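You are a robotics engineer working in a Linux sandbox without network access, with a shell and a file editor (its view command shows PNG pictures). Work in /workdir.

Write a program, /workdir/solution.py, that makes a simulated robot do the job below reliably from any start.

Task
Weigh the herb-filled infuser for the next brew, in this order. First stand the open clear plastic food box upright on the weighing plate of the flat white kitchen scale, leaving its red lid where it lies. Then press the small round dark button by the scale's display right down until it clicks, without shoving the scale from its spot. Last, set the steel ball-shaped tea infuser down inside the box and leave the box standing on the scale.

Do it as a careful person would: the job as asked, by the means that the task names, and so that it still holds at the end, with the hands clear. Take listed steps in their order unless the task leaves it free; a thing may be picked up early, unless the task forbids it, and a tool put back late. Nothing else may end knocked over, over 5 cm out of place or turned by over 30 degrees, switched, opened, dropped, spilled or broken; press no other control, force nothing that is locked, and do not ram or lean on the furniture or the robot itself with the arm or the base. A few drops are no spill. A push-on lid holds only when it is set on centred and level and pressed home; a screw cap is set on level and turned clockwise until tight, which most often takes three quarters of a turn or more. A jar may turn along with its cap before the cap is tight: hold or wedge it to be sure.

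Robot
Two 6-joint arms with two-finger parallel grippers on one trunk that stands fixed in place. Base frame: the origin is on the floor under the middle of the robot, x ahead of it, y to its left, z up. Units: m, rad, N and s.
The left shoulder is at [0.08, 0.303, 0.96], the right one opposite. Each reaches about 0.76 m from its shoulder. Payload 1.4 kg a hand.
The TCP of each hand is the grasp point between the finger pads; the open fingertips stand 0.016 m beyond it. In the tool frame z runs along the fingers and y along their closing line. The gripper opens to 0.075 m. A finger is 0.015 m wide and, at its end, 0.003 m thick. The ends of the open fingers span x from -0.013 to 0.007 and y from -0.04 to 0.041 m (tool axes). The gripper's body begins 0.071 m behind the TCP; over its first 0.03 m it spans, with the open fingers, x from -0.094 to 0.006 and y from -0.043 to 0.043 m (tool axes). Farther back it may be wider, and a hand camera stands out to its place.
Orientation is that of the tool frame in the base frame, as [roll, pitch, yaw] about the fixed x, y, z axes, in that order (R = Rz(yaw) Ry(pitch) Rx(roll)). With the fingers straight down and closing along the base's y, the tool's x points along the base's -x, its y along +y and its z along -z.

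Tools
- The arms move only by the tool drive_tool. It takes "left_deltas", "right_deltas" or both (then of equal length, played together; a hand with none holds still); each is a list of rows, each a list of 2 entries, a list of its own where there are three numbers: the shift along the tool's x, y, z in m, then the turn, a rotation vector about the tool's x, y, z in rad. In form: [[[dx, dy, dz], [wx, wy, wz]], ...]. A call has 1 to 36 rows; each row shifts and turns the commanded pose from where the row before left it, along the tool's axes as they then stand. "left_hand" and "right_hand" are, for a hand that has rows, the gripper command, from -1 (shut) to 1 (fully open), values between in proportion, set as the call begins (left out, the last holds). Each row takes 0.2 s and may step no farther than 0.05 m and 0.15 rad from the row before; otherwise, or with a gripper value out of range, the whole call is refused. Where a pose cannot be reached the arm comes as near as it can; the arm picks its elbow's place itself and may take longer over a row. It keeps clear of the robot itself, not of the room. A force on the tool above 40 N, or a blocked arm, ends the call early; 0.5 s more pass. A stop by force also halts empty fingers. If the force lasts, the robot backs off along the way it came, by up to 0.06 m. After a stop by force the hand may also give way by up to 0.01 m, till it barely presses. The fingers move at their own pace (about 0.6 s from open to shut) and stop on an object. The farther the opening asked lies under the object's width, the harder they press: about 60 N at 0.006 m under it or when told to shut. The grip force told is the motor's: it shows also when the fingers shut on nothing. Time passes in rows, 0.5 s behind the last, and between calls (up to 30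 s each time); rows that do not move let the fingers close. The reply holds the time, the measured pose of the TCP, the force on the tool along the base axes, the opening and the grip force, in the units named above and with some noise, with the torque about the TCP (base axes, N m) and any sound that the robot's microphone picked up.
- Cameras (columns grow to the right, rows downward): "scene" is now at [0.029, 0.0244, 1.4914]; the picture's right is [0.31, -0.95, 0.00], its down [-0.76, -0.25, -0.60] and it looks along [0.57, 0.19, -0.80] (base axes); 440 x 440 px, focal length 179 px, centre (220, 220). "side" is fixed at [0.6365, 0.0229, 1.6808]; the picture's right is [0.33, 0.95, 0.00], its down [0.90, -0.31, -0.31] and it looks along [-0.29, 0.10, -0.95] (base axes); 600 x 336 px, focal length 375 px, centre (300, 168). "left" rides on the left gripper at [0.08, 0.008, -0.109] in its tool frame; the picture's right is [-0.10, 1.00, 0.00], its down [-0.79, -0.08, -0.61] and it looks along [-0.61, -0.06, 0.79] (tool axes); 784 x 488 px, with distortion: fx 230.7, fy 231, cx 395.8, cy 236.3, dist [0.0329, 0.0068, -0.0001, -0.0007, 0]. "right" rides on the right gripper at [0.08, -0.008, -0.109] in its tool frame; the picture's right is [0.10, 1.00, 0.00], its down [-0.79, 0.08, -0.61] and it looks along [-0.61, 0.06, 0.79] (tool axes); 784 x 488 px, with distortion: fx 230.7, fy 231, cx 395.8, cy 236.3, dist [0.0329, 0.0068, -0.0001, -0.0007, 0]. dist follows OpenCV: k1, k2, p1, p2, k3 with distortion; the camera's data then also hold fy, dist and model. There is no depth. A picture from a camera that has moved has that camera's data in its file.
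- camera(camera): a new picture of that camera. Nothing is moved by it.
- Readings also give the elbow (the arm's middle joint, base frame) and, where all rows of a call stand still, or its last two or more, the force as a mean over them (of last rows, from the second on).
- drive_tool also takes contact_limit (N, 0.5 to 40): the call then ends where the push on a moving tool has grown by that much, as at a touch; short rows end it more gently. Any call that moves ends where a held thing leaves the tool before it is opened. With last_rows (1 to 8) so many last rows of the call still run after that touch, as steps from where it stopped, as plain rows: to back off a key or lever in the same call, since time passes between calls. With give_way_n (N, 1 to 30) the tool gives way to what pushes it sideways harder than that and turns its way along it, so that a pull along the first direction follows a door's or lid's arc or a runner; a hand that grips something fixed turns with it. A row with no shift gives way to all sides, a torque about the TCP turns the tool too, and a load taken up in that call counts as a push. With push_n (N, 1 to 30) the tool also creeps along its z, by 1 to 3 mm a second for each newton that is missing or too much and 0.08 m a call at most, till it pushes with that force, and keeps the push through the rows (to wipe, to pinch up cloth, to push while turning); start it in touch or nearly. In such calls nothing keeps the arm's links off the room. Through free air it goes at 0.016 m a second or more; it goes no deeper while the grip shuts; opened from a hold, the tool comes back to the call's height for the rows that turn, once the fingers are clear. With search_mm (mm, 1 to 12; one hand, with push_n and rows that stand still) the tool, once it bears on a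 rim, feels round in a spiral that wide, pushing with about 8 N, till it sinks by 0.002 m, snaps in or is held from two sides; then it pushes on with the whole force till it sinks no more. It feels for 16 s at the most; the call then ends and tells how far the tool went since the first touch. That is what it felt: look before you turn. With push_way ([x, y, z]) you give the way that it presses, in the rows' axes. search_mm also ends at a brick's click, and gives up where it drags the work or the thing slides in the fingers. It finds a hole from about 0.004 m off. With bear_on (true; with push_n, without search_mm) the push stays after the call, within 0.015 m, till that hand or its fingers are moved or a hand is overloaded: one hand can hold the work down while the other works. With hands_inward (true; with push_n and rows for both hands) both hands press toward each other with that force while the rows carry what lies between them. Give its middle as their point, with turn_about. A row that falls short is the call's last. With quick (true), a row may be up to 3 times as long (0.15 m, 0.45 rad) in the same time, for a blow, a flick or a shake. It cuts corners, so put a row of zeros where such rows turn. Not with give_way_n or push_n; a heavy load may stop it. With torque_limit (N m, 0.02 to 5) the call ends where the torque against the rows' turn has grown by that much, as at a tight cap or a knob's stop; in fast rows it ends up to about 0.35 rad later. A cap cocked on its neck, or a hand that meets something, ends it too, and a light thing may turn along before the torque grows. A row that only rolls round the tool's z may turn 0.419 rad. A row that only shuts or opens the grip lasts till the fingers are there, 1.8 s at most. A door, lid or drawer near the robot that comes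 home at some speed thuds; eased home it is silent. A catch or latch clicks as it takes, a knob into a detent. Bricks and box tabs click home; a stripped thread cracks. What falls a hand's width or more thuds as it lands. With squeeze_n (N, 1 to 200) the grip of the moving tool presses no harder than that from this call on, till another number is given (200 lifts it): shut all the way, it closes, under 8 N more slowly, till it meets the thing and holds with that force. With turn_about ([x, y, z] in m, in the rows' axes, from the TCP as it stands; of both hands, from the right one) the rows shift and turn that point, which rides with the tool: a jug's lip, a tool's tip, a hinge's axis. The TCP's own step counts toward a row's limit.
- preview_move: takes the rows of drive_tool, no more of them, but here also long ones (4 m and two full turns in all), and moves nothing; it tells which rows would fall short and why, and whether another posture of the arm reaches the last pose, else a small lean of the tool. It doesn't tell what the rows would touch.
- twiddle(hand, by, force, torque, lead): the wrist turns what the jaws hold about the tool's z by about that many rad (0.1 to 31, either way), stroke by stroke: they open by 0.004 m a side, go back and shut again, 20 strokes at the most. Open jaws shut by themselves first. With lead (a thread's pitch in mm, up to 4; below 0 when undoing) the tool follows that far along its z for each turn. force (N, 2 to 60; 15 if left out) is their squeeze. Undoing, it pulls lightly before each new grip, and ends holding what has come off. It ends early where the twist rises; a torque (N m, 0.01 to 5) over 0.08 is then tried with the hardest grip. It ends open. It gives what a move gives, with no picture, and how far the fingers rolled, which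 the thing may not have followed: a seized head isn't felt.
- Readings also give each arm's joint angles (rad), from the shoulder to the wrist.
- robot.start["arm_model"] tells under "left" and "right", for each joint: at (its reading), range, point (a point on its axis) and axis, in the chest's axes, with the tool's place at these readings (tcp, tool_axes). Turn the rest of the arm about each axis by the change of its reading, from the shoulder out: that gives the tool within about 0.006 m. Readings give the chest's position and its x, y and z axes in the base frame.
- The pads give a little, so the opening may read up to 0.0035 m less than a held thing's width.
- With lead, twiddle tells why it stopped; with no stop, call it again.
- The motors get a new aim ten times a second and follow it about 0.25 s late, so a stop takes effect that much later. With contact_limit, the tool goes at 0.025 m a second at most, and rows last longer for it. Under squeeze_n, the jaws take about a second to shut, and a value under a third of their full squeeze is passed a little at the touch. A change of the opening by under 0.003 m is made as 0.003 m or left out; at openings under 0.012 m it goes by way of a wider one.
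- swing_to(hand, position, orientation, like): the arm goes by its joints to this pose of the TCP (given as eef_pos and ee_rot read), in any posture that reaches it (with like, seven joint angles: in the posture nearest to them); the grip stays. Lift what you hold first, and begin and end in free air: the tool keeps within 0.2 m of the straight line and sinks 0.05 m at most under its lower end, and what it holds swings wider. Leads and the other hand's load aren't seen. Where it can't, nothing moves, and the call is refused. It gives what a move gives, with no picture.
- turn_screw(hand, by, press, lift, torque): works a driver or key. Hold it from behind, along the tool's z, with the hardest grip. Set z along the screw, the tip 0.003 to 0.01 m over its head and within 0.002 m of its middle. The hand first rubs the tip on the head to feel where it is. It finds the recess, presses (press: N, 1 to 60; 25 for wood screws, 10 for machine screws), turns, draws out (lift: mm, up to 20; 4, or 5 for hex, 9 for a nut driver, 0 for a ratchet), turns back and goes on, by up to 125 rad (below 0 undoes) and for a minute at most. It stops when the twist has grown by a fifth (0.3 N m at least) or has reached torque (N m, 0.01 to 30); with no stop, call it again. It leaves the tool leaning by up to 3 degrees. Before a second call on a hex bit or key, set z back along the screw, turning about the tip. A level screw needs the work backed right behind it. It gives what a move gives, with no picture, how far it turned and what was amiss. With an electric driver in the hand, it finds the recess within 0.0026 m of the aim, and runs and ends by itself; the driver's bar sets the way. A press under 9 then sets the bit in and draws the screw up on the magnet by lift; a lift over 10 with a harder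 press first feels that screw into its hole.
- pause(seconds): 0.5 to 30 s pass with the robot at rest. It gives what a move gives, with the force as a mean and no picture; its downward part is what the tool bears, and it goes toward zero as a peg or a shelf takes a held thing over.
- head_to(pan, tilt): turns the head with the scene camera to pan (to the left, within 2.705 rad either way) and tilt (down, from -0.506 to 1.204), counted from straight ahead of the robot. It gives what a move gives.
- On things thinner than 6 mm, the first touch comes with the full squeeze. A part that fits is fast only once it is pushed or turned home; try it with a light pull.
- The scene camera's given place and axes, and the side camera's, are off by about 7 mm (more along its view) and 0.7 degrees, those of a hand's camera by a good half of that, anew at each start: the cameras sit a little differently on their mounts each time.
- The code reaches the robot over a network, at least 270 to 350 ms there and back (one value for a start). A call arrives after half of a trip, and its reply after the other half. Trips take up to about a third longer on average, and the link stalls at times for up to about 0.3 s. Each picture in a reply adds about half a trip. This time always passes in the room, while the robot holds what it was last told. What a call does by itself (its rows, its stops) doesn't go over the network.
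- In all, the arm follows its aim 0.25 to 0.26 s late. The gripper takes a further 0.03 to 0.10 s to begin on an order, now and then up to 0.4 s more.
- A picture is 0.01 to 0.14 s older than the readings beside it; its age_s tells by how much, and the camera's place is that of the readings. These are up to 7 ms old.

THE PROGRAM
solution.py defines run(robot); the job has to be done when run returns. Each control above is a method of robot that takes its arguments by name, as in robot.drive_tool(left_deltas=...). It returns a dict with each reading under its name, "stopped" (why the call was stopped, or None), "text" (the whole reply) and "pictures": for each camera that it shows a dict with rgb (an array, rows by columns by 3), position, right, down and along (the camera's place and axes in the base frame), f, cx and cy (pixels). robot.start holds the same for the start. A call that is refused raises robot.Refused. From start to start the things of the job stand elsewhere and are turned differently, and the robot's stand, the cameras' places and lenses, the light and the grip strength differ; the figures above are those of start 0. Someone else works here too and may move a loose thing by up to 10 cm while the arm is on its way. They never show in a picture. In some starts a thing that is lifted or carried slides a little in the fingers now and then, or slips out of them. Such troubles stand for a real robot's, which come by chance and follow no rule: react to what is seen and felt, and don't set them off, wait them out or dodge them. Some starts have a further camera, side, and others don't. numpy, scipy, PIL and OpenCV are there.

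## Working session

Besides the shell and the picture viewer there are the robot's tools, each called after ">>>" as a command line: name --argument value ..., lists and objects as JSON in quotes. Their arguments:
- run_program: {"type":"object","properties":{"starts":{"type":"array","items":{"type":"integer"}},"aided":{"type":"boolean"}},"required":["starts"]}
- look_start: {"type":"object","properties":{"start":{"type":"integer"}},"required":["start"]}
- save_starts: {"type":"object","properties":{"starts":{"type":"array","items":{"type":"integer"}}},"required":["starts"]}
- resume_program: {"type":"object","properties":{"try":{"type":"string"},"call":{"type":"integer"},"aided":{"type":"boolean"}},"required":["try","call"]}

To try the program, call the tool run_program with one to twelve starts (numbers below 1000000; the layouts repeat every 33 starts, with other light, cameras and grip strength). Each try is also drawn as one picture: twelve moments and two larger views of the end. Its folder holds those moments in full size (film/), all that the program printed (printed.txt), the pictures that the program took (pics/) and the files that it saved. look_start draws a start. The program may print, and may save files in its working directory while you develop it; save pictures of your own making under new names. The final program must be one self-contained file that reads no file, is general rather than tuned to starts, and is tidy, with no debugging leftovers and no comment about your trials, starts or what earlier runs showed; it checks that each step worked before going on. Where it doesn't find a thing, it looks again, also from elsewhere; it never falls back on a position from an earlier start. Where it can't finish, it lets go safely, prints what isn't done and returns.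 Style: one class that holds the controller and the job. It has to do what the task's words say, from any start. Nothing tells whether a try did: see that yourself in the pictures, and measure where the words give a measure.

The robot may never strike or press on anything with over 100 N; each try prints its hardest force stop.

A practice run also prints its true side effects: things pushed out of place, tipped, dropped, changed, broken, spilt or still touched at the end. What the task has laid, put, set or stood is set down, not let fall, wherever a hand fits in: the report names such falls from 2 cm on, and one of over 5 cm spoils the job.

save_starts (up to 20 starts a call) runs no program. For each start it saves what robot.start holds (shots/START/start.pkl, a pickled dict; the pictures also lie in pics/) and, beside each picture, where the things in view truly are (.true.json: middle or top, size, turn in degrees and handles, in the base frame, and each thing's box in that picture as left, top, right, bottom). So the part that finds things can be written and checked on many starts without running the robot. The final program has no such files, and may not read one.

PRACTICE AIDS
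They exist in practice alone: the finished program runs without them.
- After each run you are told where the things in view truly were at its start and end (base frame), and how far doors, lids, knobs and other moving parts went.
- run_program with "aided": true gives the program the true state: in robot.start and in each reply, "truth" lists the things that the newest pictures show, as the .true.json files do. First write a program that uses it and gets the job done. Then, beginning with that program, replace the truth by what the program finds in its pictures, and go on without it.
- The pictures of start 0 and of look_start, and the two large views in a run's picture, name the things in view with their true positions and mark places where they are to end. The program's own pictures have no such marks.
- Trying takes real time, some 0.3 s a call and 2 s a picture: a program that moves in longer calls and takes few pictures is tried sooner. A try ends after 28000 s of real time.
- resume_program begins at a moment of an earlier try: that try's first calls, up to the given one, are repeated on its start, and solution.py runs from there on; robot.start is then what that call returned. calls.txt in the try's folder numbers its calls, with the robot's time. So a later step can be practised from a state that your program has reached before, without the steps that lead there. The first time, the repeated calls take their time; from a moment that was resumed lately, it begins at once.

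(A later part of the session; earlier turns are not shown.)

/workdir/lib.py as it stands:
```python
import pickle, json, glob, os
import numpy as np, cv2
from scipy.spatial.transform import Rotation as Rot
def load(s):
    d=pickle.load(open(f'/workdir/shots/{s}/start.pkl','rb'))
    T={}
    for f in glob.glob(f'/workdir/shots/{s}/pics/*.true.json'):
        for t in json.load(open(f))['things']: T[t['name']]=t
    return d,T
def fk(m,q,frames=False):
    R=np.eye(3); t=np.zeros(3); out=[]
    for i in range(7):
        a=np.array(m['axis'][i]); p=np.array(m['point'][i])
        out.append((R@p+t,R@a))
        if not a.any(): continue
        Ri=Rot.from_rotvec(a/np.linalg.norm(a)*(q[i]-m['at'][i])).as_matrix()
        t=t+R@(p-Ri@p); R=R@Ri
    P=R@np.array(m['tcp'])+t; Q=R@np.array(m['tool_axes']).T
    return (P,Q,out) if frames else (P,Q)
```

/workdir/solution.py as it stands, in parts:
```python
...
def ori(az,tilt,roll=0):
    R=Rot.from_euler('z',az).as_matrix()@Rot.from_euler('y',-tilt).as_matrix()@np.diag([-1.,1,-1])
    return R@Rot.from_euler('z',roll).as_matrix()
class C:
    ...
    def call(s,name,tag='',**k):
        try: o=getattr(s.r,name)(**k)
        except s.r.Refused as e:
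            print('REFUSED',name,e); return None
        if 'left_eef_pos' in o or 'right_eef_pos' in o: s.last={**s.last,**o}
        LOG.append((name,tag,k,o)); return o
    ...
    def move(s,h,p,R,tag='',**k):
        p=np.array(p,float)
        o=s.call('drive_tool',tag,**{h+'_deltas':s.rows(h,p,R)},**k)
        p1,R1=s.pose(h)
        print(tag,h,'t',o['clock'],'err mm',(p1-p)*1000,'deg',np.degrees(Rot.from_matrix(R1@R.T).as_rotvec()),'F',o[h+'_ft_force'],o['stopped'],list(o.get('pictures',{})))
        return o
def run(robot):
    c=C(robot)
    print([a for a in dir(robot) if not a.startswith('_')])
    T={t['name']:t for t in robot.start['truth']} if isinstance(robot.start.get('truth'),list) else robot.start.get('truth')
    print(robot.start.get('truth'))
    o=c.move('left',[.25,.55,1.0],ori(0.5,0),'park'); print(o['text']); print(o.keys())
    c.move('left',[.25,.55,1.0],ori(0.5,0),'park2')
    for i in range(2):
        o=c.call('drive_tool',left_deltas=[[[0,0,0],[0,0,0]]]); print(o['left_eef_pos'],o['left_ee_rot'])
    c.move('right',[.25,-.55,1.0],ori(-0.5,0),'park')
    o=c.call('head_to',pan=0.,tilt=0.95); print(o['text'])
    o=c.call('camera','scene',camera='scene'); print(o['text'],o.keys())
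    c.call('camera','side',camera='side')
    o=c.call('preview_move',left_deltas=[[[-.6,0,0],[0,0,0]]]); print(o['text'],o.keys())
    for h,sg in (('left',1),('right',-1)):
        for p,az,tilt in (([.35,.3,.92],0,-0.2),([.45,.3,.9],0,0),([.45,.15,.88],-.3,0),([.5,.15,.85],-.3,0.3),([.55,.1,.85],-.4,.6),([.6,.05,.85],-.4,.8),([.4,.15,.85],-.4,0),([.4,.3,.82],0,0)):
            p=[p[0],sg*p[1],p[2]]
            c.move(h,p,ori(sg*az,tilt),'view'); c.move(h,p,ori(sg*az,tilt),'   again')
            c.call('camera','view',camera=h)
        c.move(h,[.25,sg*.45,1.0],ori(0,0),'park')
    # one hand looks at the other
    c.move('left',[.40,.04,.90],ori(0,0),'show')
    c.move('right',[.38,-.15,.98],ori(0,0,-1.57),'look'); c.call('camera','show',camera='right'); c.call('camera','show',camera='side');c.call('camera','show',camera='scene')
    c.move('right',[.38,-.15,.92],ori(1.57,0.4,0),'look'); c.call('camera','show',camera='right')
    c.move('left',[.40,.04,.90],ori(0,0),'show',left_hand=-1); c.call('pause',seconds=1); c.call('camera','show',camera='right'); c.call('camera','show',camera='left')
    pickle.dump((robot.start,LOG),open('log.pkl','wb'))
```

View /workdir/runs/002_start0/film.png

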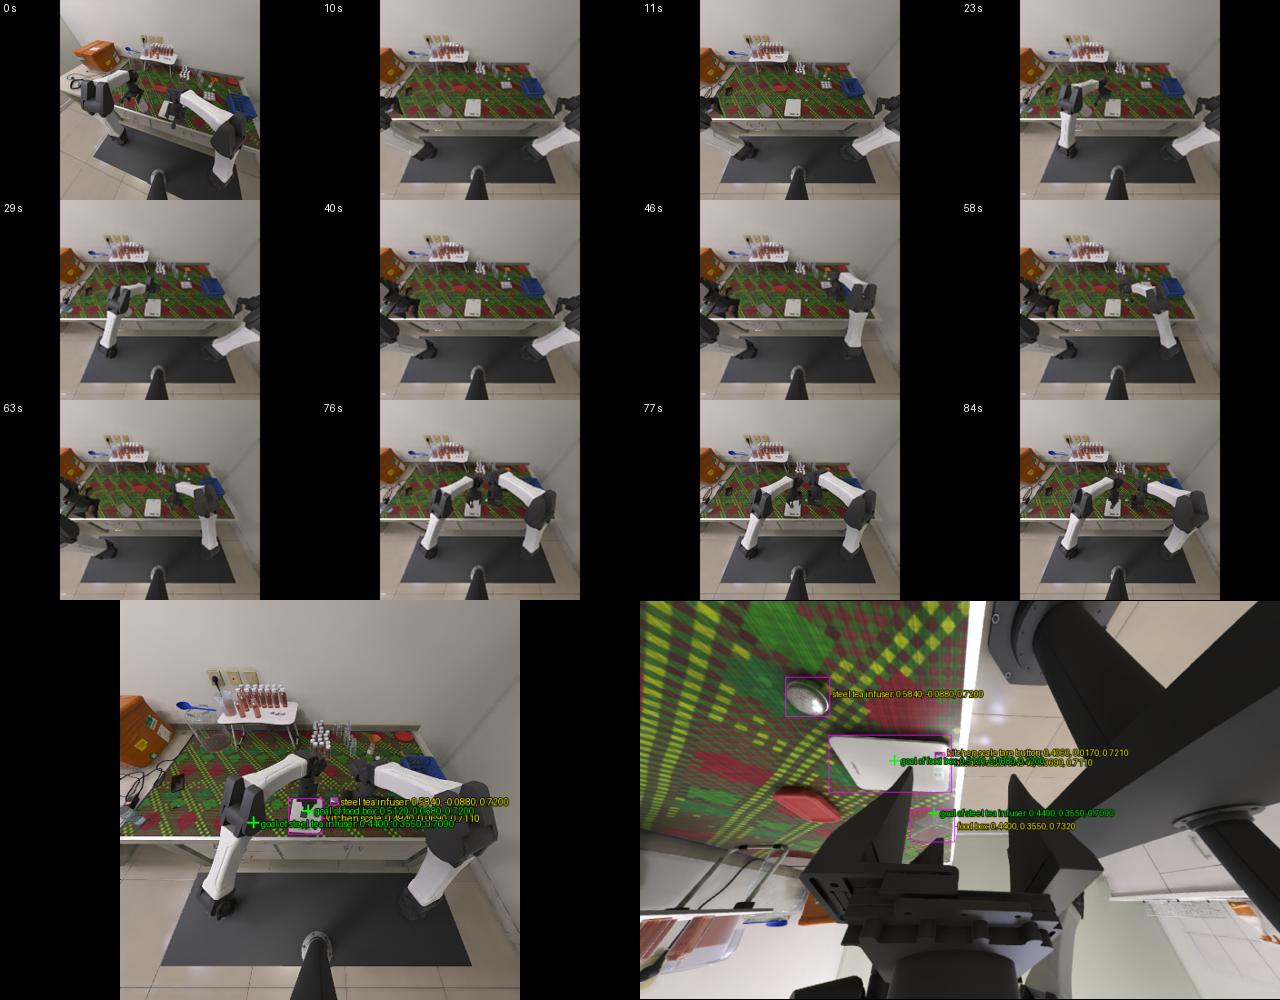

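```bash
cd /workdir; cat > grid.py <<'E'
import sys, cv2, numpy as np, os
def grid(ims,cols,out,sc=1,labels=None):
    L=[]
    for k,im in enumerate(ims):
        im=cv2.resize(im,None,fx=sc,fy=sc,interpolation=cv2.INTER_CUBIC if sc>1 else cv2.INTER_AREA).copy()
        if im.ndim==2: im=cv2.cvtColor(im,cv2.COLOR_GRAY2BGR)
        if labels: cv2.putText(im,str(labels[k]),(5,18),0,0.55,(0,0,0),3); cv2.putText(im,str(labels[k]),(5,18),0,0.55,(0,255,255),1)
        L.append(im)
    h=max(i.shape[0] for i in L); w=max(i.shape[1] for i in L)
    rows=(len(L)+cols-1)//cols
    M=np.zeros((rows*h,cols*w,3),np.uint8)
    for k,i in enumerate(L): M[(k//cols)*h:(k//cols)*h+i.shape[0],(k%cols)*w:(k%cols)*w+i.shape[1]]=i
    cv2.imwrite(out,M)
if __name__=='__main__':
    out,cols,sc=sys.argv[1],int(sys.argv[2]),float(sys.argv[3])
    grid([cv2.imread(f) for f in sys.argv[4:]],cols,out,sc,[os.path.basename(f) for f in sys.argv[4:]])
E
P=runs/002_start0/pics; python3 grid.py v/a.png 2 1 $P/018_left.png $P/021_left.png $P/032_left.png $P/039_left.png $P/051_right.png $P/055_right.png;  python3 grid.py v/b.png 2 1 $P/075_right.png $P/079_right.png $P/083_right.png $P/084_left.png $P/076_side.png $P/009_scene.png
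```

```text
(no output)
```

View /workdir/v/a.png

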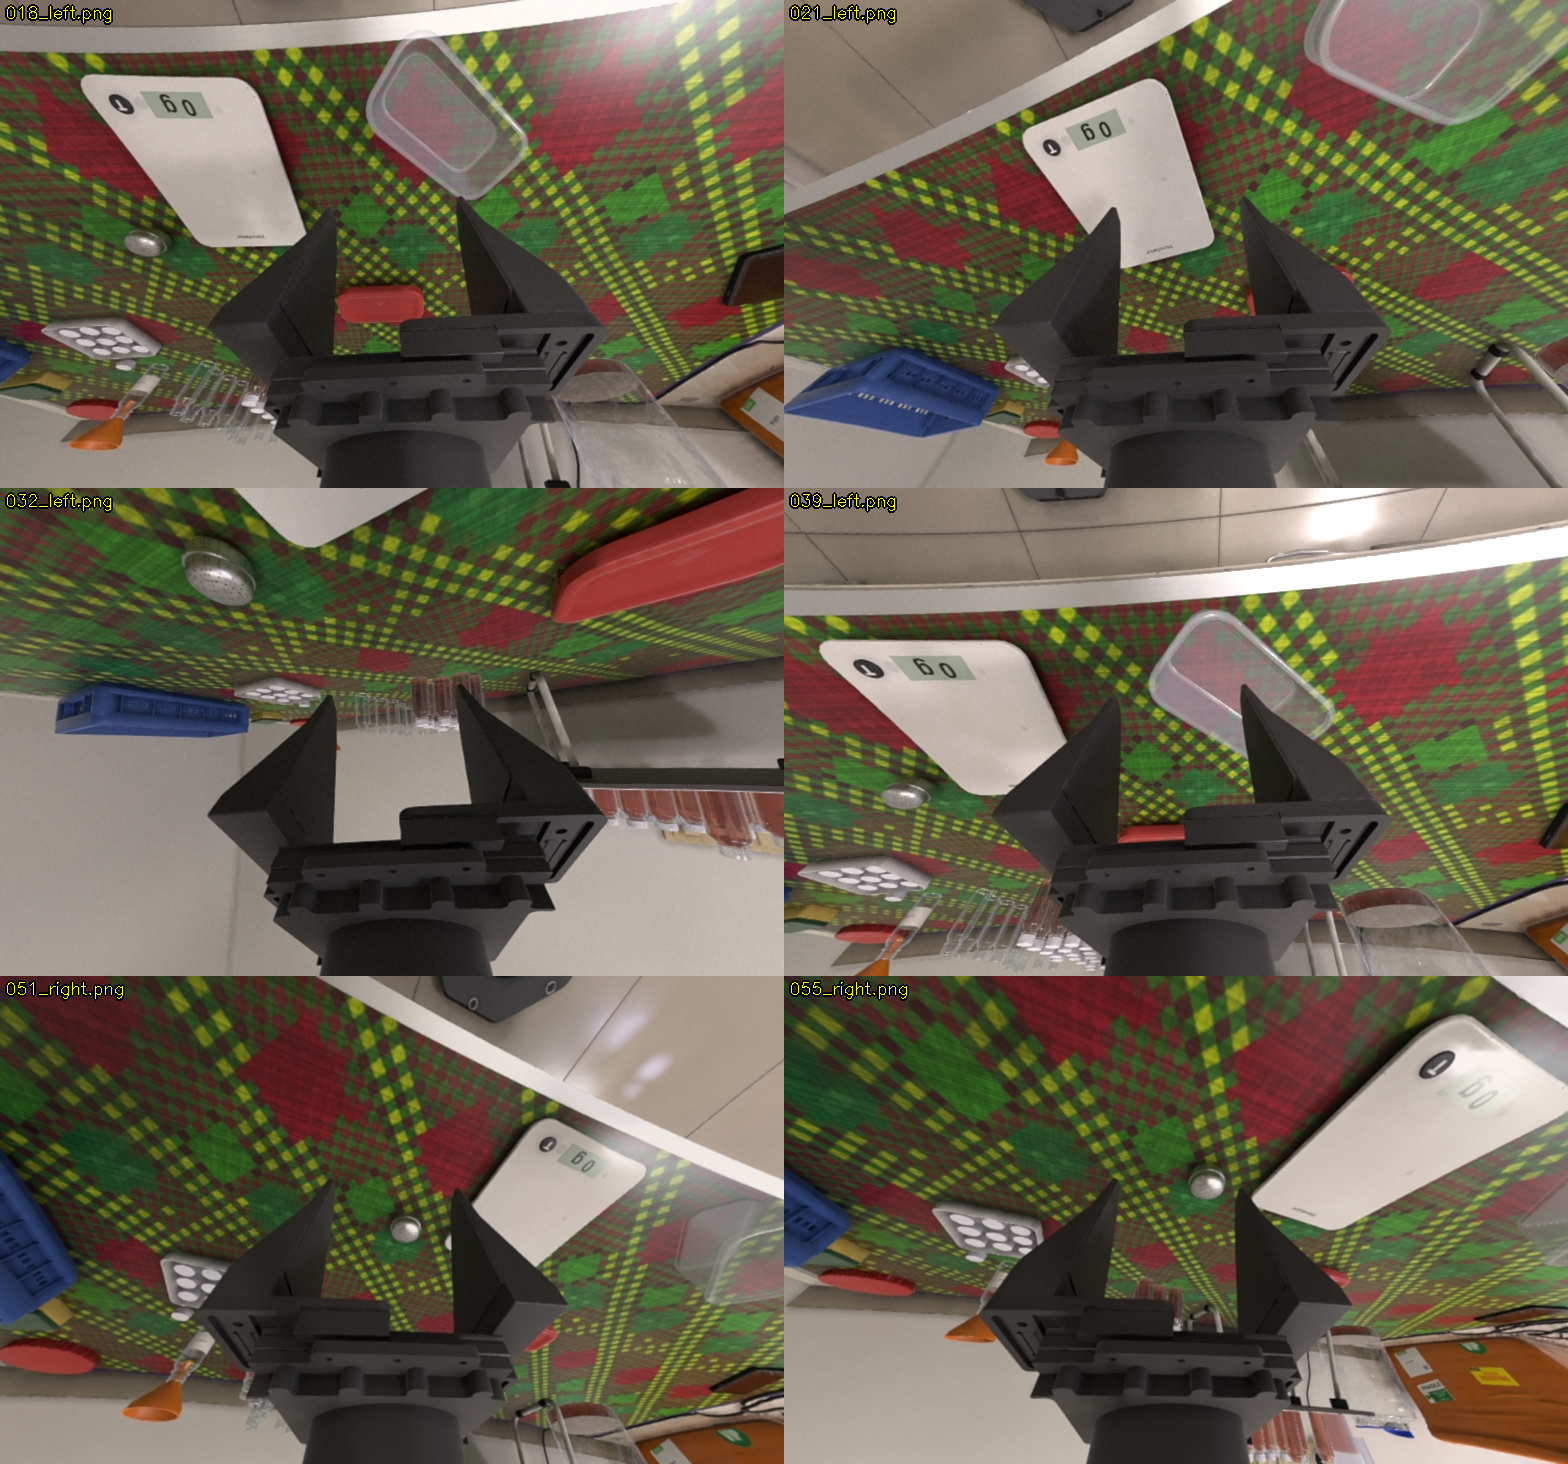

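View /workdir/v/b.png

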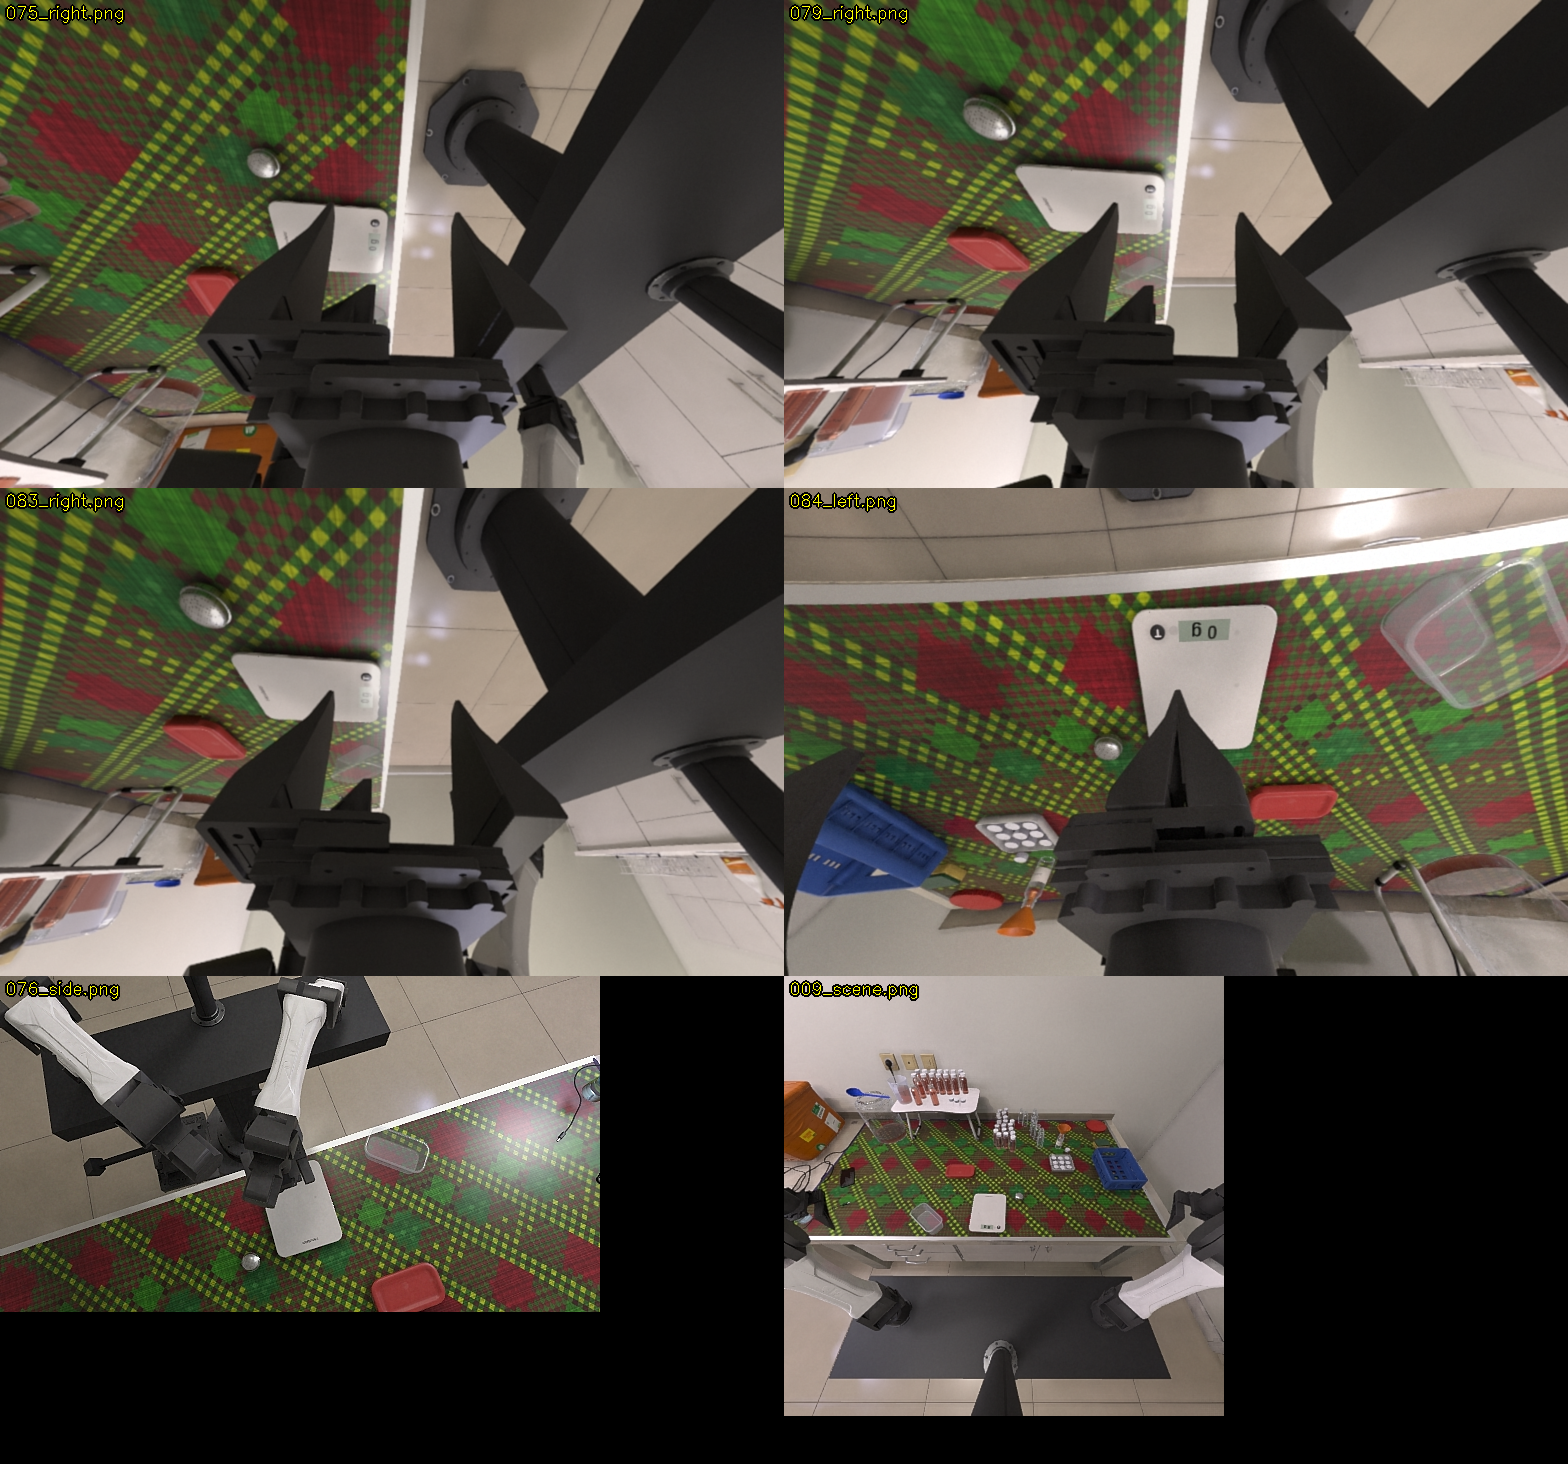

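```bash
cd /workdir; cat >> lib.py <<'E'
from grid import grid
np.set_printoptions(precision=4,suppress=True,linewidth=200)
class Cam:
    def __init__(s,p):
        s.rgb=p['rgb']; s.t=np.array(p['position'],float)
        R=np.array([p['right'],p['down'],p['along']],float).T
        u,_,v=np.linalg.svd(R); s.R=u@v
        s.K=np.array([[p['f'],0,p['cx']],[0,p.get('fy',p['f']),p['cy']],[0,0,1.]]); s.d=np.array(p.get('dist',np.zeros(5)),float)
    def project(s,P):
        c=(np.asarray(P)-s.t)@s.R; z=np.maximum(c[...,2],1e-3)
        x=c[...,0]/z;y=c[...,1]/z; r2=np.minimum(x*x+y*y,9); k1,k2,p1,p2,k3=s.d
        g=1+r2*(k1+r2*(k2+r2*k3))
        return np.stack([(x*g+2*p1*x*y+p2*(r2+2*x*x))*s.K[0,0]+s.K[0,2],(y*g+p1*(r2+2*y*y)+2*p2*x*y)*s.K[1,1]+s.K[1,2]],-1)
    def rays(s,uv):
        uv=np.asarray(uv,float); n=cv2.undistortPointsIter(uv.reshape(-1,1,2),s.K,s.d,None,None,(3,30,1e-9)).reshape(-1,2)
        return (np.c_[n,np.ones(len(n))]@s.R.T).reshape(uv.shape[:-1]+(3,))
    def on(s,uv,z):
        r=s.rays(uv); return s.t+r*((z-s.t[2])/r[...,2])[...,None]
    def ortho(s,z=0.702,res=0.002,x=(0.95,0.3),y=(0.6,-0.6),img=None):
        X,Y=np.meshgrid(np.arange(x[0],x[1],-res),np.arange(y[0],y[1],-res),indexing='ij')
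        uv=s.project(np.stack([X,Y,np.full_like(X,z)],-1)).astype(np.float32)
        return cv2.remap(s.rgb if img is None else img,uv[...,0],uv[...,1],cv2.INTER_CUBIC)
def pics(run):
    st,LOG=pickle.load(open(f'/workdir/runs/{run}/log.pkl','rb'))
    last=dict(st); out=[]
    for name,tag,k,o in LOG:
        if 'left_eef_pos' in o: last=o
        for c,p in o.get('pictures',{}).items(): out.append((c,tag,p,last,o.get('truth')))
    return st,out
E
python3 - <<'E'
from lib import *
st,P=pics('002_start0')
ims=[Cam(p).ortho()[...,::-1] for c,t,p,l,_ in P[:12]]
grid(ims,3,'v/a.png',1,[c for c,*_ in P])
E
```

```text
(no output)
```

View /workdir/v/a.png

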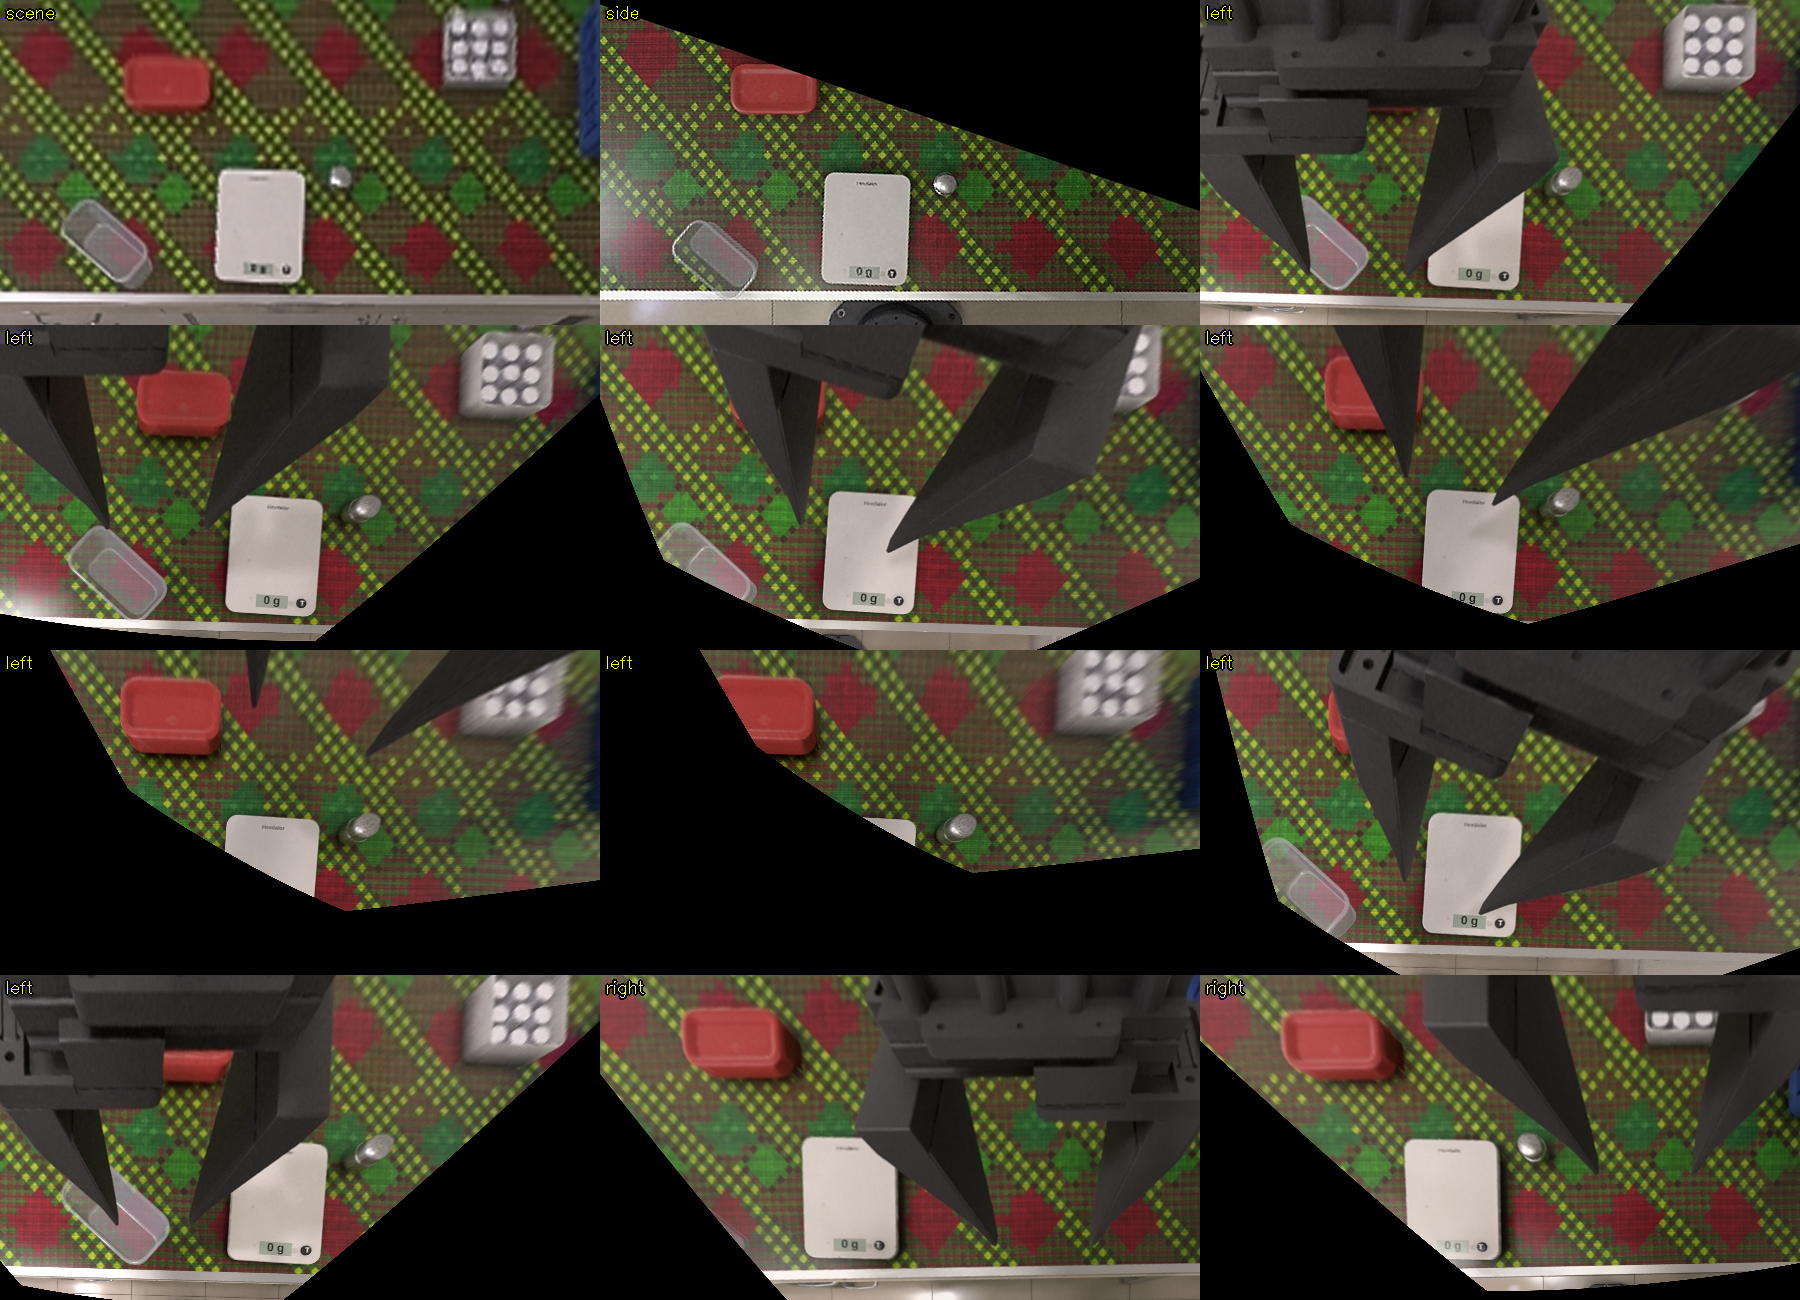

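```bash
cd /workdir; cat > reg.py <<'E'
from lib import *
from scipy.optimize import least_squares
Z=0.702
X0,X1,Y0,Y1=1.05,0.25,0.7,-0.7
def feat(cam):
    f=cam.rgb.astype(np.float32)
    return np.dstack([f[...,0]-f[...,1],(f[...,0]+f[...,1])/2-f[...,2]])
def layer(cam,res,maxfoot):
    sub=2
    r=res/sub
    xs=X0-r*(np.arange(int((X0-X1)/res)*sub)+.5); ys=Y0-r*(np.arange(int((Y0-Y1)/res)*sub)+.5)
    X,Y=np.meshgrid(xs.astype(np.float32),ys.astype(np.float32),indexing='ij')
    P=np.stack([X,Y,np.full_like(X,Z)],-1)
    uv=cam.project(P).astype(np.float32)
    f=feat(cam); ch=cv2.GaussianBlur(np.hypot(f[...,0],f[...,1])/(cam.rgb.mean(2)+20).astype(np.float32),(0,0),1.5)
    o=cv2.remap(np.dstack([f,(ch>0.17).astype(np.float32)]),uv[...,0],uv[...,1],cv2.INTER_LINEAR)
    o=cv2.resize(o,None,fx=1/sub,fy=1/sub,interpolation=cv2.INTER_AREA)
    u=uv[::sub,::sub]; d=np.linalg.norm(P[::sub,::sub]-cam.t,axis=-1)
    foot=d*d/(cam.t[2]-Z)/cam.K[0,0]
    m=((o[...,2]>0.99)&(foot<maxfoot)).astype(np.float32)
    def blur(a,s): return cv2.GaussianBlur(a*m[...,None],(0,0),s)/(cv2.GaussianBlur(m,(0,0),s)[...,None]+1e-4)
    b=(blur(o[...,:2],0.9)-blur(o[...,:2],8))*m[...,None]
    return b,m
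def match(A,B,res,half,search,step):
    a,ma=A; b,mb=B; out=[]
    ia=cv2.blur(ma,(2*half+1,)*2); ib=cv2.blur(mb,(2*half+1,)*2)
    e=half+search
    for i in range(e,a.shape[0]-e,step):
        for j in range(e,a.shape[1]-e,step):
            if ia[i,j]<0.7 or ib[i,j]<0.5: continue
            c=cv2.matchTemplate(b[i-e:i+e+1,j-e:j+e+1],a[i-half:i+half+1,j-half:j+half+1],cv2.TM_CCORR_NORMED)
            p,q=np.unravel_index(c.argmax(),c.shape)
            if c[p,q]<0.5 or p in(0,2*search) or q in (0,2*search): continue
            w=c[p-1:p+2,q-1:q+2]
            g=np.array([w[2,1]-w[0,1],w[1,2]-w[1,0]])/2
            hxy=(w[2,2]+w[0,0]-w[0,2]-w[2,0])/4
            H=np.array([[w[2,1]+w[0,1]-2*w[1,1],hxy],[hxy,w[1,2]+w[1,0]-2*w[1,1]]])
            if np.linalg.det(H)<=0: continue
            s=-np.linalg.solve(H,g)
            if abs(s).max()>1: continue
            out.append([X0-res*(i+.5),Y0-res*(j+.5),X0-res*(i+.5+p-search+s[0]),Y0-res*(j+.5+q-search+s[1]),c[p,q]])
    return np.array(out).reshape(-1,5)
def register(cam,ref,verbose=False):
    t0,R0=cam.t.copy(),cam.R.copy()
    x=np.zeros(6)
    for res,half,search,step,tol,foot in ((0.006,8,8,5,0.006,0.012),(0.003,12,5,10,0.002,0.008),(0.003,12,3,10,0.001,0.008)):
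        M=match(layer(cam,res,foot),layer(ref,res,1),res,half,search,step)
        loc=(np.c_[M[:,:2],np.full(len(M),Z)]-cam.t)@cam.R
        dist=np.linalg.norm(loc,axis=1); w=1/np.hypot(1,dist*dist/(cam.t[2]-Z)/231/0.004)
        def resid(x):
            r=loc@(Rot.from_rotvec(x[3:]).as_matrix()@R0).T; t=t0+x[:3]
            return ((t+r*((Z-t[2])/r[:,2])[:,None])[:,:2]-M[:,2:4])*w[:,None]
        for sc in (3*tol,tol):
            x=least_squares(lambda x:np.r_[resid(x).ravel(),x[:3]/0.02*tol,x[3:]/0.1*tol],x,loss='cauchy',f_scale=sc,x_scale=[.01]*3+[.05]*3).x
        cam.t=t0+x[:3]; cam.R=Rot.from_rotvec(x[3:]).as_matrix()@R0
        e=np.linalg.norm(resid(x),axis=1)
        if verbose: print('    ',len(M),(e<2*tol).sum(),np.median(e)*1000,x[:3]*1000,np.degrees(x[3:]))
    return x,len(M),(e<2*tol).sum(),np.median(e)*1000
if __name__=='__main__':
    import time
    st,P=pics('002_start0')
    ref=Cam(P[0][2])
    for c,tag,p,l,_ in P[2:]:
        if c not in('left','right'): continue
        cam=Cam(p); t0,R0=cam.t.copy(),cam.R.copy(); t=time.time()
        x,n,ni,e=register(cam,ref)
        tcp=np.array(l[c+'_eef_pos']); Rt=Rot.from_euler('xyz',l[c+'_ee_rot']).as_matrix()
        D=Rot.from_rotvec(x[3:]).as_matrix()
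        dt=cam.t+D@(tcp-t0)-tcp
        print(c,tcp,n,ni,'%.2f'%e,'dTCP',(dt*1000).round(1),'tool',(Rt.T@dt*1000).round(1),'rot',np.degrees(x[3:]).round(2),'tool',np.degrees(Rt.T@x[3:]).round(2),'%.1fs'%(time.time()-t))
E
python3 reg.py
```

```text
left [0.3494 0.3    0.9194] 186 180 0.34 dTCP [ 5.6 10.5 -4.2] tool [-6.3 10.6  3. ] rot [0.18 0.2  1.28] tool [ 0.09  0.19 -1.29] 0.6s
left [0.4504 0.3001 0.8999] 228 212 0.43 dTCP [ 3.9 10.9 -2.6] tool [-3.9 10.9  2.6] rot [-0.16  0.56  1.39] tool [ 0.16  0.56 -1.39] 0.5s
left [0.4512 0.1487 0.8794] 284 270 0.45 dTCP [ 2.9 10.3 -3.7] tool [ 0.3 10.7  3.7] rot [0.36 0.6  1.45] tool [-0.16  0.67 -1.46] 0.6s
left [0.4995 0.1506 0.8481] 291 274 0.49 dTCP [ 1.1  8.3 -2.2] tool [2.  8.3 1.8] rot [-0.05  0.91  1.11] tool [-0.02  0.86 -1.15] 0.6s
left [0.55   0.1012 0.8508] 252 234 0.49 dTCP [ 0.4 11.5 -0.9] tool [ 3.9 10.8 -1.6] rot [-0.28  1.12  1.16] tool [-0.1   0.92 -1.35] 0.6s
left [0.599  0.049  0.8506] 220 208 0.48 dTCP [-1.2 10.8  0.4] tool [ 3.4  9.4 -4.1] rot [-0.37  1.26  0.75] tool [ 0.04  1.01 -1.12] 0.5s
left [0.4008 0.1498 0.8494] 169 162 0.44 dTCP [ 2.7  7.6 -4. ] tool [0.5 8.1 4. ] rot [0.48 0.47 1.27] tool [-0.26  0.62 -1.27] 0.5s
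left [0.4008 0.3014 0.8222] 131 122 0.43 dTCP [ 3.9 10.1 -2.4] tool [-3.9 10.   2.4] rot [-0.12  0.52  1.25] tool [ 0.11  0.52 -1.25] 0.4s
right [ 0.3495 -0.2987  0.9202] 190 183 0.48 dTCP [-1.6 14.2 -3. ] tool [ 0.9 14.2  3.3] rot [-0.42  1.61 -1.38] tool [0.13 1.6  1.45] 0.5s
right [ 0.4512 -0.2995  0.8997] 278 264 0.64 dTCP [-4.3 14.5 -3.5] tool [ 4.4 14.5  3.6] rot [-0.13  2.   -1.37] tool [0.14 2.   1.37] 0.6s
right [ 0.4505 -0.1501  0.8798] 265 249 0.59 dTCP [-2.   7.5 -4.1] tool [-0.4  7.7  4.1] rot [-0.93  1.76 -1.64] tool [0.36 1.96 1.64] 0.6s
right [ 0.5002 -0.1512  0.8485] 252 246 0.61 dTCP [-4.8  9.6 -7.1] tool [ 3.8 10.6  6.2] rot [-0.7   2.17 -1.3 ] tool [0.41 2.28 1.23] 0.5s
right [ 0.5508 -0.0999  0.8533] 232 223 0.55 dTCP [ -2.9   6.3 -10.2] tool [5.9 7.  8.2] rot [-0.52  2.39 -1.45] tool [0.45 2.4  1.46] 0.5s
right [ 0.5993 -0.0496  0.8495] 201 195 0.53 dTCP [ -2.1   6.2 -11.2] tool [7.7 6.5 8.1] rot [-0.52  2.59 -1.26] tool [0.53 2.58 1.27] 0.5s
right [ 0.3992 -0.1502  0.8502] 185 183 0.50 dTCP [-2.6  8.9 -4.3] tool [-1.1  9.2  4.3] rot [-1.22  1.67 -1.35] tool [0.48 2.02 1.34] 0.5s
right [ 0.3995 -0.3007  0.8195] 168 159 0.54 dTCP [-3.2 12.7 -3. ] tool [ 3.2 12.7  3.1] rot [-0.12  2.09 -1.56] tool [0.12 2.08 1.57] 0.4s
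right [ 0.3804 -0.1481  0.9865] 214 200 0.55 dTCP [-5.1  5.6 -4.7] tool [-5.5  5.2  4.7] rot [-1.57  2.17 -1.56] tool [-2.14  1.63  1.55] 0.5s
right [ 0.3783 -0.1492  0.917 ] 123 113 0.56 dTCP [-6.7  8.3 -6.2] tool [-5.4  6.6  9. ] rot [-1.62  2.9  -1.13] tool [-2.26  1.6   2.16] 0.4s
right [ 0.3781 -0.1495  0.9168] 122 113 0.53 dTCP [-6.8  8.3 -6. ] tool [-5.4  6.7  8.8] rot [-1.64  2.9  -1.13] tool [-2.26  1.61  2.16] 0.4s
left [0.3996 0.0401 0.9003] 334 326 0.38 dTCP [ 3.3 13.  -5.1] tool [-3.3 13.   5.2] rot [0.56 0.65 1.4 ] tool [-0.57  0.66 -1.4 ] 0.7s
```

```bash
cd /workdir; cp solution.py exp0.py; python3 - <<'E'
s=open('exp0.py').read()
s=s[:s.index('def run(robot)')]
open('base.py','w').write(s)
s+='''
def run(robot):
    c=C(robot)
    T={t['name']:t for t in robot.start['truth']}
    c.move('left',[.25,.55,1.0],ori(0.5,0),'park')
    c.move('right',[.25,-.55,1.0],ori(-0.5,0),'park')
    c.call('head_to',pan=0.,tilt=0.95)
    c.call('camera','scene',camera='scene'); c.call('camera','side',camera='side')
    b=np.array(T['food box']['centre']); i=np.array(T['steel tea infuser']['centre']); k=np.array(T['kitchen scale tare button']['centre'])
    def view(h,p,R,tag,**kw):
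        c.move(h,p,R,tag,**kw); c.move(h,p,R,'  again'); c.call('camera',tag,camera=h)
    for az,tilt,back,z in ((0,-.3,-.03,.87),(0,0,0.0,.83),(1.2,0,0,.83),(-1.2,0,0,.83),(0,.5,-.0,.80),(0,.8,-.03,.82)):
        view('left',[b[0]-back*np.cos(az),b[1]-back*np.sin(az),z],ori(az,tilt),'box')
    c.move('left',[.25,.45,1.0],ori(0,0),'park')
    for az,tilt,z in ((0,-.2,.85),(0,0,.79),(1.,0,.77),(-1.,0,.77),(0,.4,.76),(0,0,.76)):
        view('right',[i[0],i[1],z],ori(az,tilt),'ball')
    c.move('right',[i[0],i[1],.85],ori(0,0),'up')
    for az,tilt,z in ((0.3,0,.85),(0.3,0.,.78),(0.3,.3,.76)):
        view('right',[k[0]+.02,k[1],z],ori(az,tilt),'button',right_hand=-1)
    for g in (-.5,0,.5,1):
        view('right',[.4,-.2,.9],ori(0,0),'g%s'%g,right_hand=g)
    c.move('left',[.36,.10,.93],ori(0,0),'show')
    for p,R in (([.36,-.08,1.0],ori(1.57,1.3)),):
        view('right',p,R,'look')
        for az in (0.8,1.5):
            c.move('left',[.36,.10,.93],ori(az,0),'show'); c.call('pause',seconds=.5); c.call('camera','look',camera='right')
    pickle.dump((robot.start,LOG),open('log.pkl','wb'))
'''
open('solution.py','w').write(s)
E
```

```text
(no output)
```

>>> run_program --starts '[17]' --aided true

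```text
start 17: the program ran to its end; ended at 99 s after 74 calls; force stops 0; side effects: none; picture: runs/003_start17/film.png
truly, at the start (base frame, m): food box middle [0.449, 0.248, 0.732], turned -99.0 degrees; kitchen scale pan top [0.457, -0.032, 0.72], turned -72.0 degrees; kitchen scale tare button middle [0.376, -0.117, 0.721], slid to -0.0 (shut 0.0, open 0.002); steel tea infuser middle [0.416, -0.198, 0.72], turned 98.0 degrees; kitchen scale middle [0.44, -0.038, 0.711], turned -72.0 degrees
truly, at the end (base frame, m): food box middle [0.449, 0.248, 0.732], turned -99.0 degrees; kitchen scale pan top [0.457, -0.032, 0.72], turned -72.0 degrees; kitchen scale tare button middle [0.376, -0.117, 0.721], slid to -0.0 (shut 0.0, open 0.002); steel tea infuser middle [0.464, -0.253, 0.721], turned 99.0 degrees; kitchen scale middle [0.44, -0.038, 0.711], turned -72.0 degrees; lid middle [0.72, 0.2, 0.72], turned -90.0 degrees
truly, parts that move: kitchen scale tare button slides from 0 (shut) to 2 (open) mm: -0 at the start, -0 to -0 on the way, -0 at the end; top counter drawer slides from 0 (shut) to 415 (open) mm: 0 at the start, 0 to 0 on the way, 0 at the end; second counter drawer slides from 0 (shut) to 415 (open) mm: 0 at the start, 0 to 0 on the way, 0 at the end; left stock cupboard door turns from 0 (shut) to 108 (open) degrees: 0 at the start, 0 to 0 on the way, 0 at the end
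m [-1.4  0.4 -1.8] deg [-0.0455  0.2834 -0.091 ] F [6.0, 0.5, -2.6] None []
ball right t 55.5 err mm [ 3.3 -2.3  1.7] deg [-0.0338 -0.2862 -1.0213] F [5.3, 1.8, -3.2] None []
  again right t 56.5 err mm [ 1.4 -0.7  0.5] deg [-0.1892 -0.2866  0.0106] F [3.1, 0.0, -1.0] None []
ball right t 58.8 err mm [-1.6  2.6  5.4] deg [ 0.037  -1.0885  0.3207] F [-5.5, -1.4, -0.5] None []
  again right t 59.8 err mm [ 1.4  0.3 -0.3] deg [0.2054 0.2296 0.2054] F [-7.1, -1.6, 2.6] None []
up right t 61.7 err mm [ -3.3  -1.7 -10. ] deg [-0.2083  1.3747  0.2083] F [-1.1, -0.7, -2.4] None []
button right t 63.1 err mm [6.2 1.7 9.1] deg [ 0.7727 -1.442  -0.5918] F [-7.7, -5.0, -0.6] None []
  again right t 64.2 err mm [ 2.7 -0.5  2.3] deg [ 0.1201 -0.5026  0.0338] F [-4.0, -2.3, 0.5] None []
button right t 65.9 err mm [-1.2 -1.   0.6] deg [-0.1552  0.1917  0.206 ] F [0.0, -0.2, 2.2] None []
  again right t 67.0 err mm [-1.7 -0.5  0.6] deg [-0.2815  0.2126  0.0918] F [-1.2, -1.9, 1.2] None []
button right t 68.9 err mm [-4.  -1.7 -7.8] deg [-0.3082  1.2842  0.2318] F [4.4, 1.4, -1.5] None []
  again right t 70.0 err mm [-1.4  1.3 -0.9] deg [-0.0494 -0.1352 -0.0504] F [2.4, 1.5, -1.6] None []
g-0.5 right t 72.4 err mm [-0.3  0.5  1.4] deg [-0.2034 -0.5738  0.4913] F [-0.5, 0.7, -0.7] None []
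  again right t 73.5 err mm [-1.1 -0.1  1.8] deg [-0.0339 -0.2865  0.0339] F [-3.6, -1.2, -0.8] None []
g0 right t 75.0 err mm [-0.2  0.3  1.7] deg [ 0.3775 -0.1153 -0.2055] F [-3.3, -0.3, -0.4] None []
  again right t 76.0 err mm [-0.5 -0.4  0.9] deg [ 0.3205  0.1143 -0.0916] F [-3.5, -0.3, -0.8] None []
g0.5 right t 78.1 err mm [-0.3 -0.6  0.7] deg [-0.0339  0.1146 -0.0912] F [-3.9, -1.0, -0.3] None []
  again right t 79.1 err mm [-0.5  0.4 -0.2] deg [-0.034   0.1146  0.0234] F [-2.9, -0.9, -0.4] None []
g1 right t 80.6 err mm [ 0.5 -0.2 -0.2] deg [-0.034   0.     -0.0913] F [-2.7, 0.0, 0.7] None []
  again right t 81.6 err mm [ 0.4  0.  -0.1] deg [-0.034   0.     -0.0913] F [-1.7, 0.5, 0.3] None []
show left t 84.9 err mm [-1.8  1.8  2.8] deg [-0.4926 -0.1132 -0.3209] F [-2.4, 2.8, -0.8] None []
look right t 88.9 err mm [ 1.4  1.5 -1.3] deg [-0.3997  0.1676 -0.2412] F [-7.1, 1.5, -1.4] None []
  again right t 90.0 err mm [ 0.2 -0.4 -2. ] deg [-0.2857  0.1345 -0.0649] F [-5.2, 2.6, -1.4] None []
show left t 92.8 err mm [ 0.  -2.9 -4.7] deg [ 0.7023  0.9635 -0.4262] F [3.7, -2.5, 0.6] None []
show left t 96.8 err mm [ 1.6  0.8 -0.6] deg [ 0.1083 -0.0986  0.5495] F [4.8, -1.4, 0.8] None []
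```

```bash
cd /workdir; python3 - <<'E'
from lib import *
st,P=pics('003_start17')
for k,(c,t,p,l,tr) in enumerate(P): print(k,c,t,l['clock'],l[c+'_eef_pos'] if c in('left','right') else '',[x['centre'] for x in tr if 'infus' in x['name']], l['right_gripper_width'])
f=lambda ks:[P[k][2]['rgb'][...,::-1] for k in ks]
grid(f([2,3,6,9,12,13]),2,'v/a.png',1,[2,3,6,9,12,13])
grid(f([15,16,21,22,23,19]),2,'v/b.png',1,[15,16,21,22,23,19])
E
```

```text
0 scene scene 6.4  [[0.416, -0.198, 0.72]] 0.075
1 side side 6.4  [[0.416, -0.198, 0.72]] 0.075
2 left box 11.2 [0.4417, 0.3033, 0.8903] [[0.416, -0.198, 0.72]] 0.075
3 left box 14.2 [0.4472, 0.249, 0.8279] [[0.416, -0.198, 0.72]] 0.075
4 left box 18.7 [0.449, 0.248, 0.8331] [[0.416, -0.198, 0.72]] 0.075
5 left box 25.1 [0.4494, 0.2478, 0.8293] [[0.416, -0.198, 0.72]] 0.075
6 left box 29.5 [0.4494, 0.2479, 0.8007] [[0.416, -0.198, 0.72]] 0.075
7 left box 32.5 [0.4789, 0.2486, 0.8203] [[0.416, -0.198, 0.72]] 0.075
8 right ball 39.6 [0.4157, -0.1978, 0.8508] [[0.416, -0.198, 0.72]] 0.075
9 right ball 42.6 [0.4154, -0.1977, 0.7883] [[0.464, -0.253, 0.721]] 0.075
10 right ball 46.7 [0.4173, -0.1979, 0.7736] [[0.464, -0.253, 0.721]] 0.075
11 right ball 52.3 [0.4146, -0.1976, 0.7682] [[0.464, -0.253, 0.721]] 0.075
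12 right ball 56.5 [0.4174, -0.1987, 0.7605] [[0.464, -0.253, 0.721]] 0.075
13 right ball 59.8 [0.4174, -0.1977, 0.7597] [[0.464, -0.253, 0.721]] 0.075
14 right button 64.2 [0.3987, -0.1175, 0.8523] [[0.464, -0.253, 0.721]] 0.0
15 right button 67.0 [0.3943, -0.1175, 0.7806] [[0.464, -0.253, 0.721]] 0.0
16 right button 70.0 [0.3946, -0.1157, 0.7591] [[0.464, -0.253, 0.721]] 0.0
17 right g-0.5 73.5 [0.3989, -0.2001, 0.9018] [[0.464, -0.253, 0.721]] 0.019
18 right g0 76.0 [0.3995, -0.2004, 0.9009] [[0.464, -0.253, 0.721]] 0.037
19 right g0.5 79.1 [0.3995, -0.1996, 0.8998] [[0.464, -0.253, 0.721]] 0.056
20 right g1 81.6 [0.4004, -0.2, 0.8999] [[0.464, -0.253, 0.721]] 0.075
21 right look 90.0 [0.3602, -0.0804, 0.998] [[0.464, -0.253, 0.721]] 0.075
22 right look 94.1 [0.3604, -0.0804, 0.9982] [[0.464, -0.253, 0.721]] 0.075
23 right look 98.2 [0.3605, -0.0804, 0.9984] [[0.464, -0.253, 0.721]] 0.075
```

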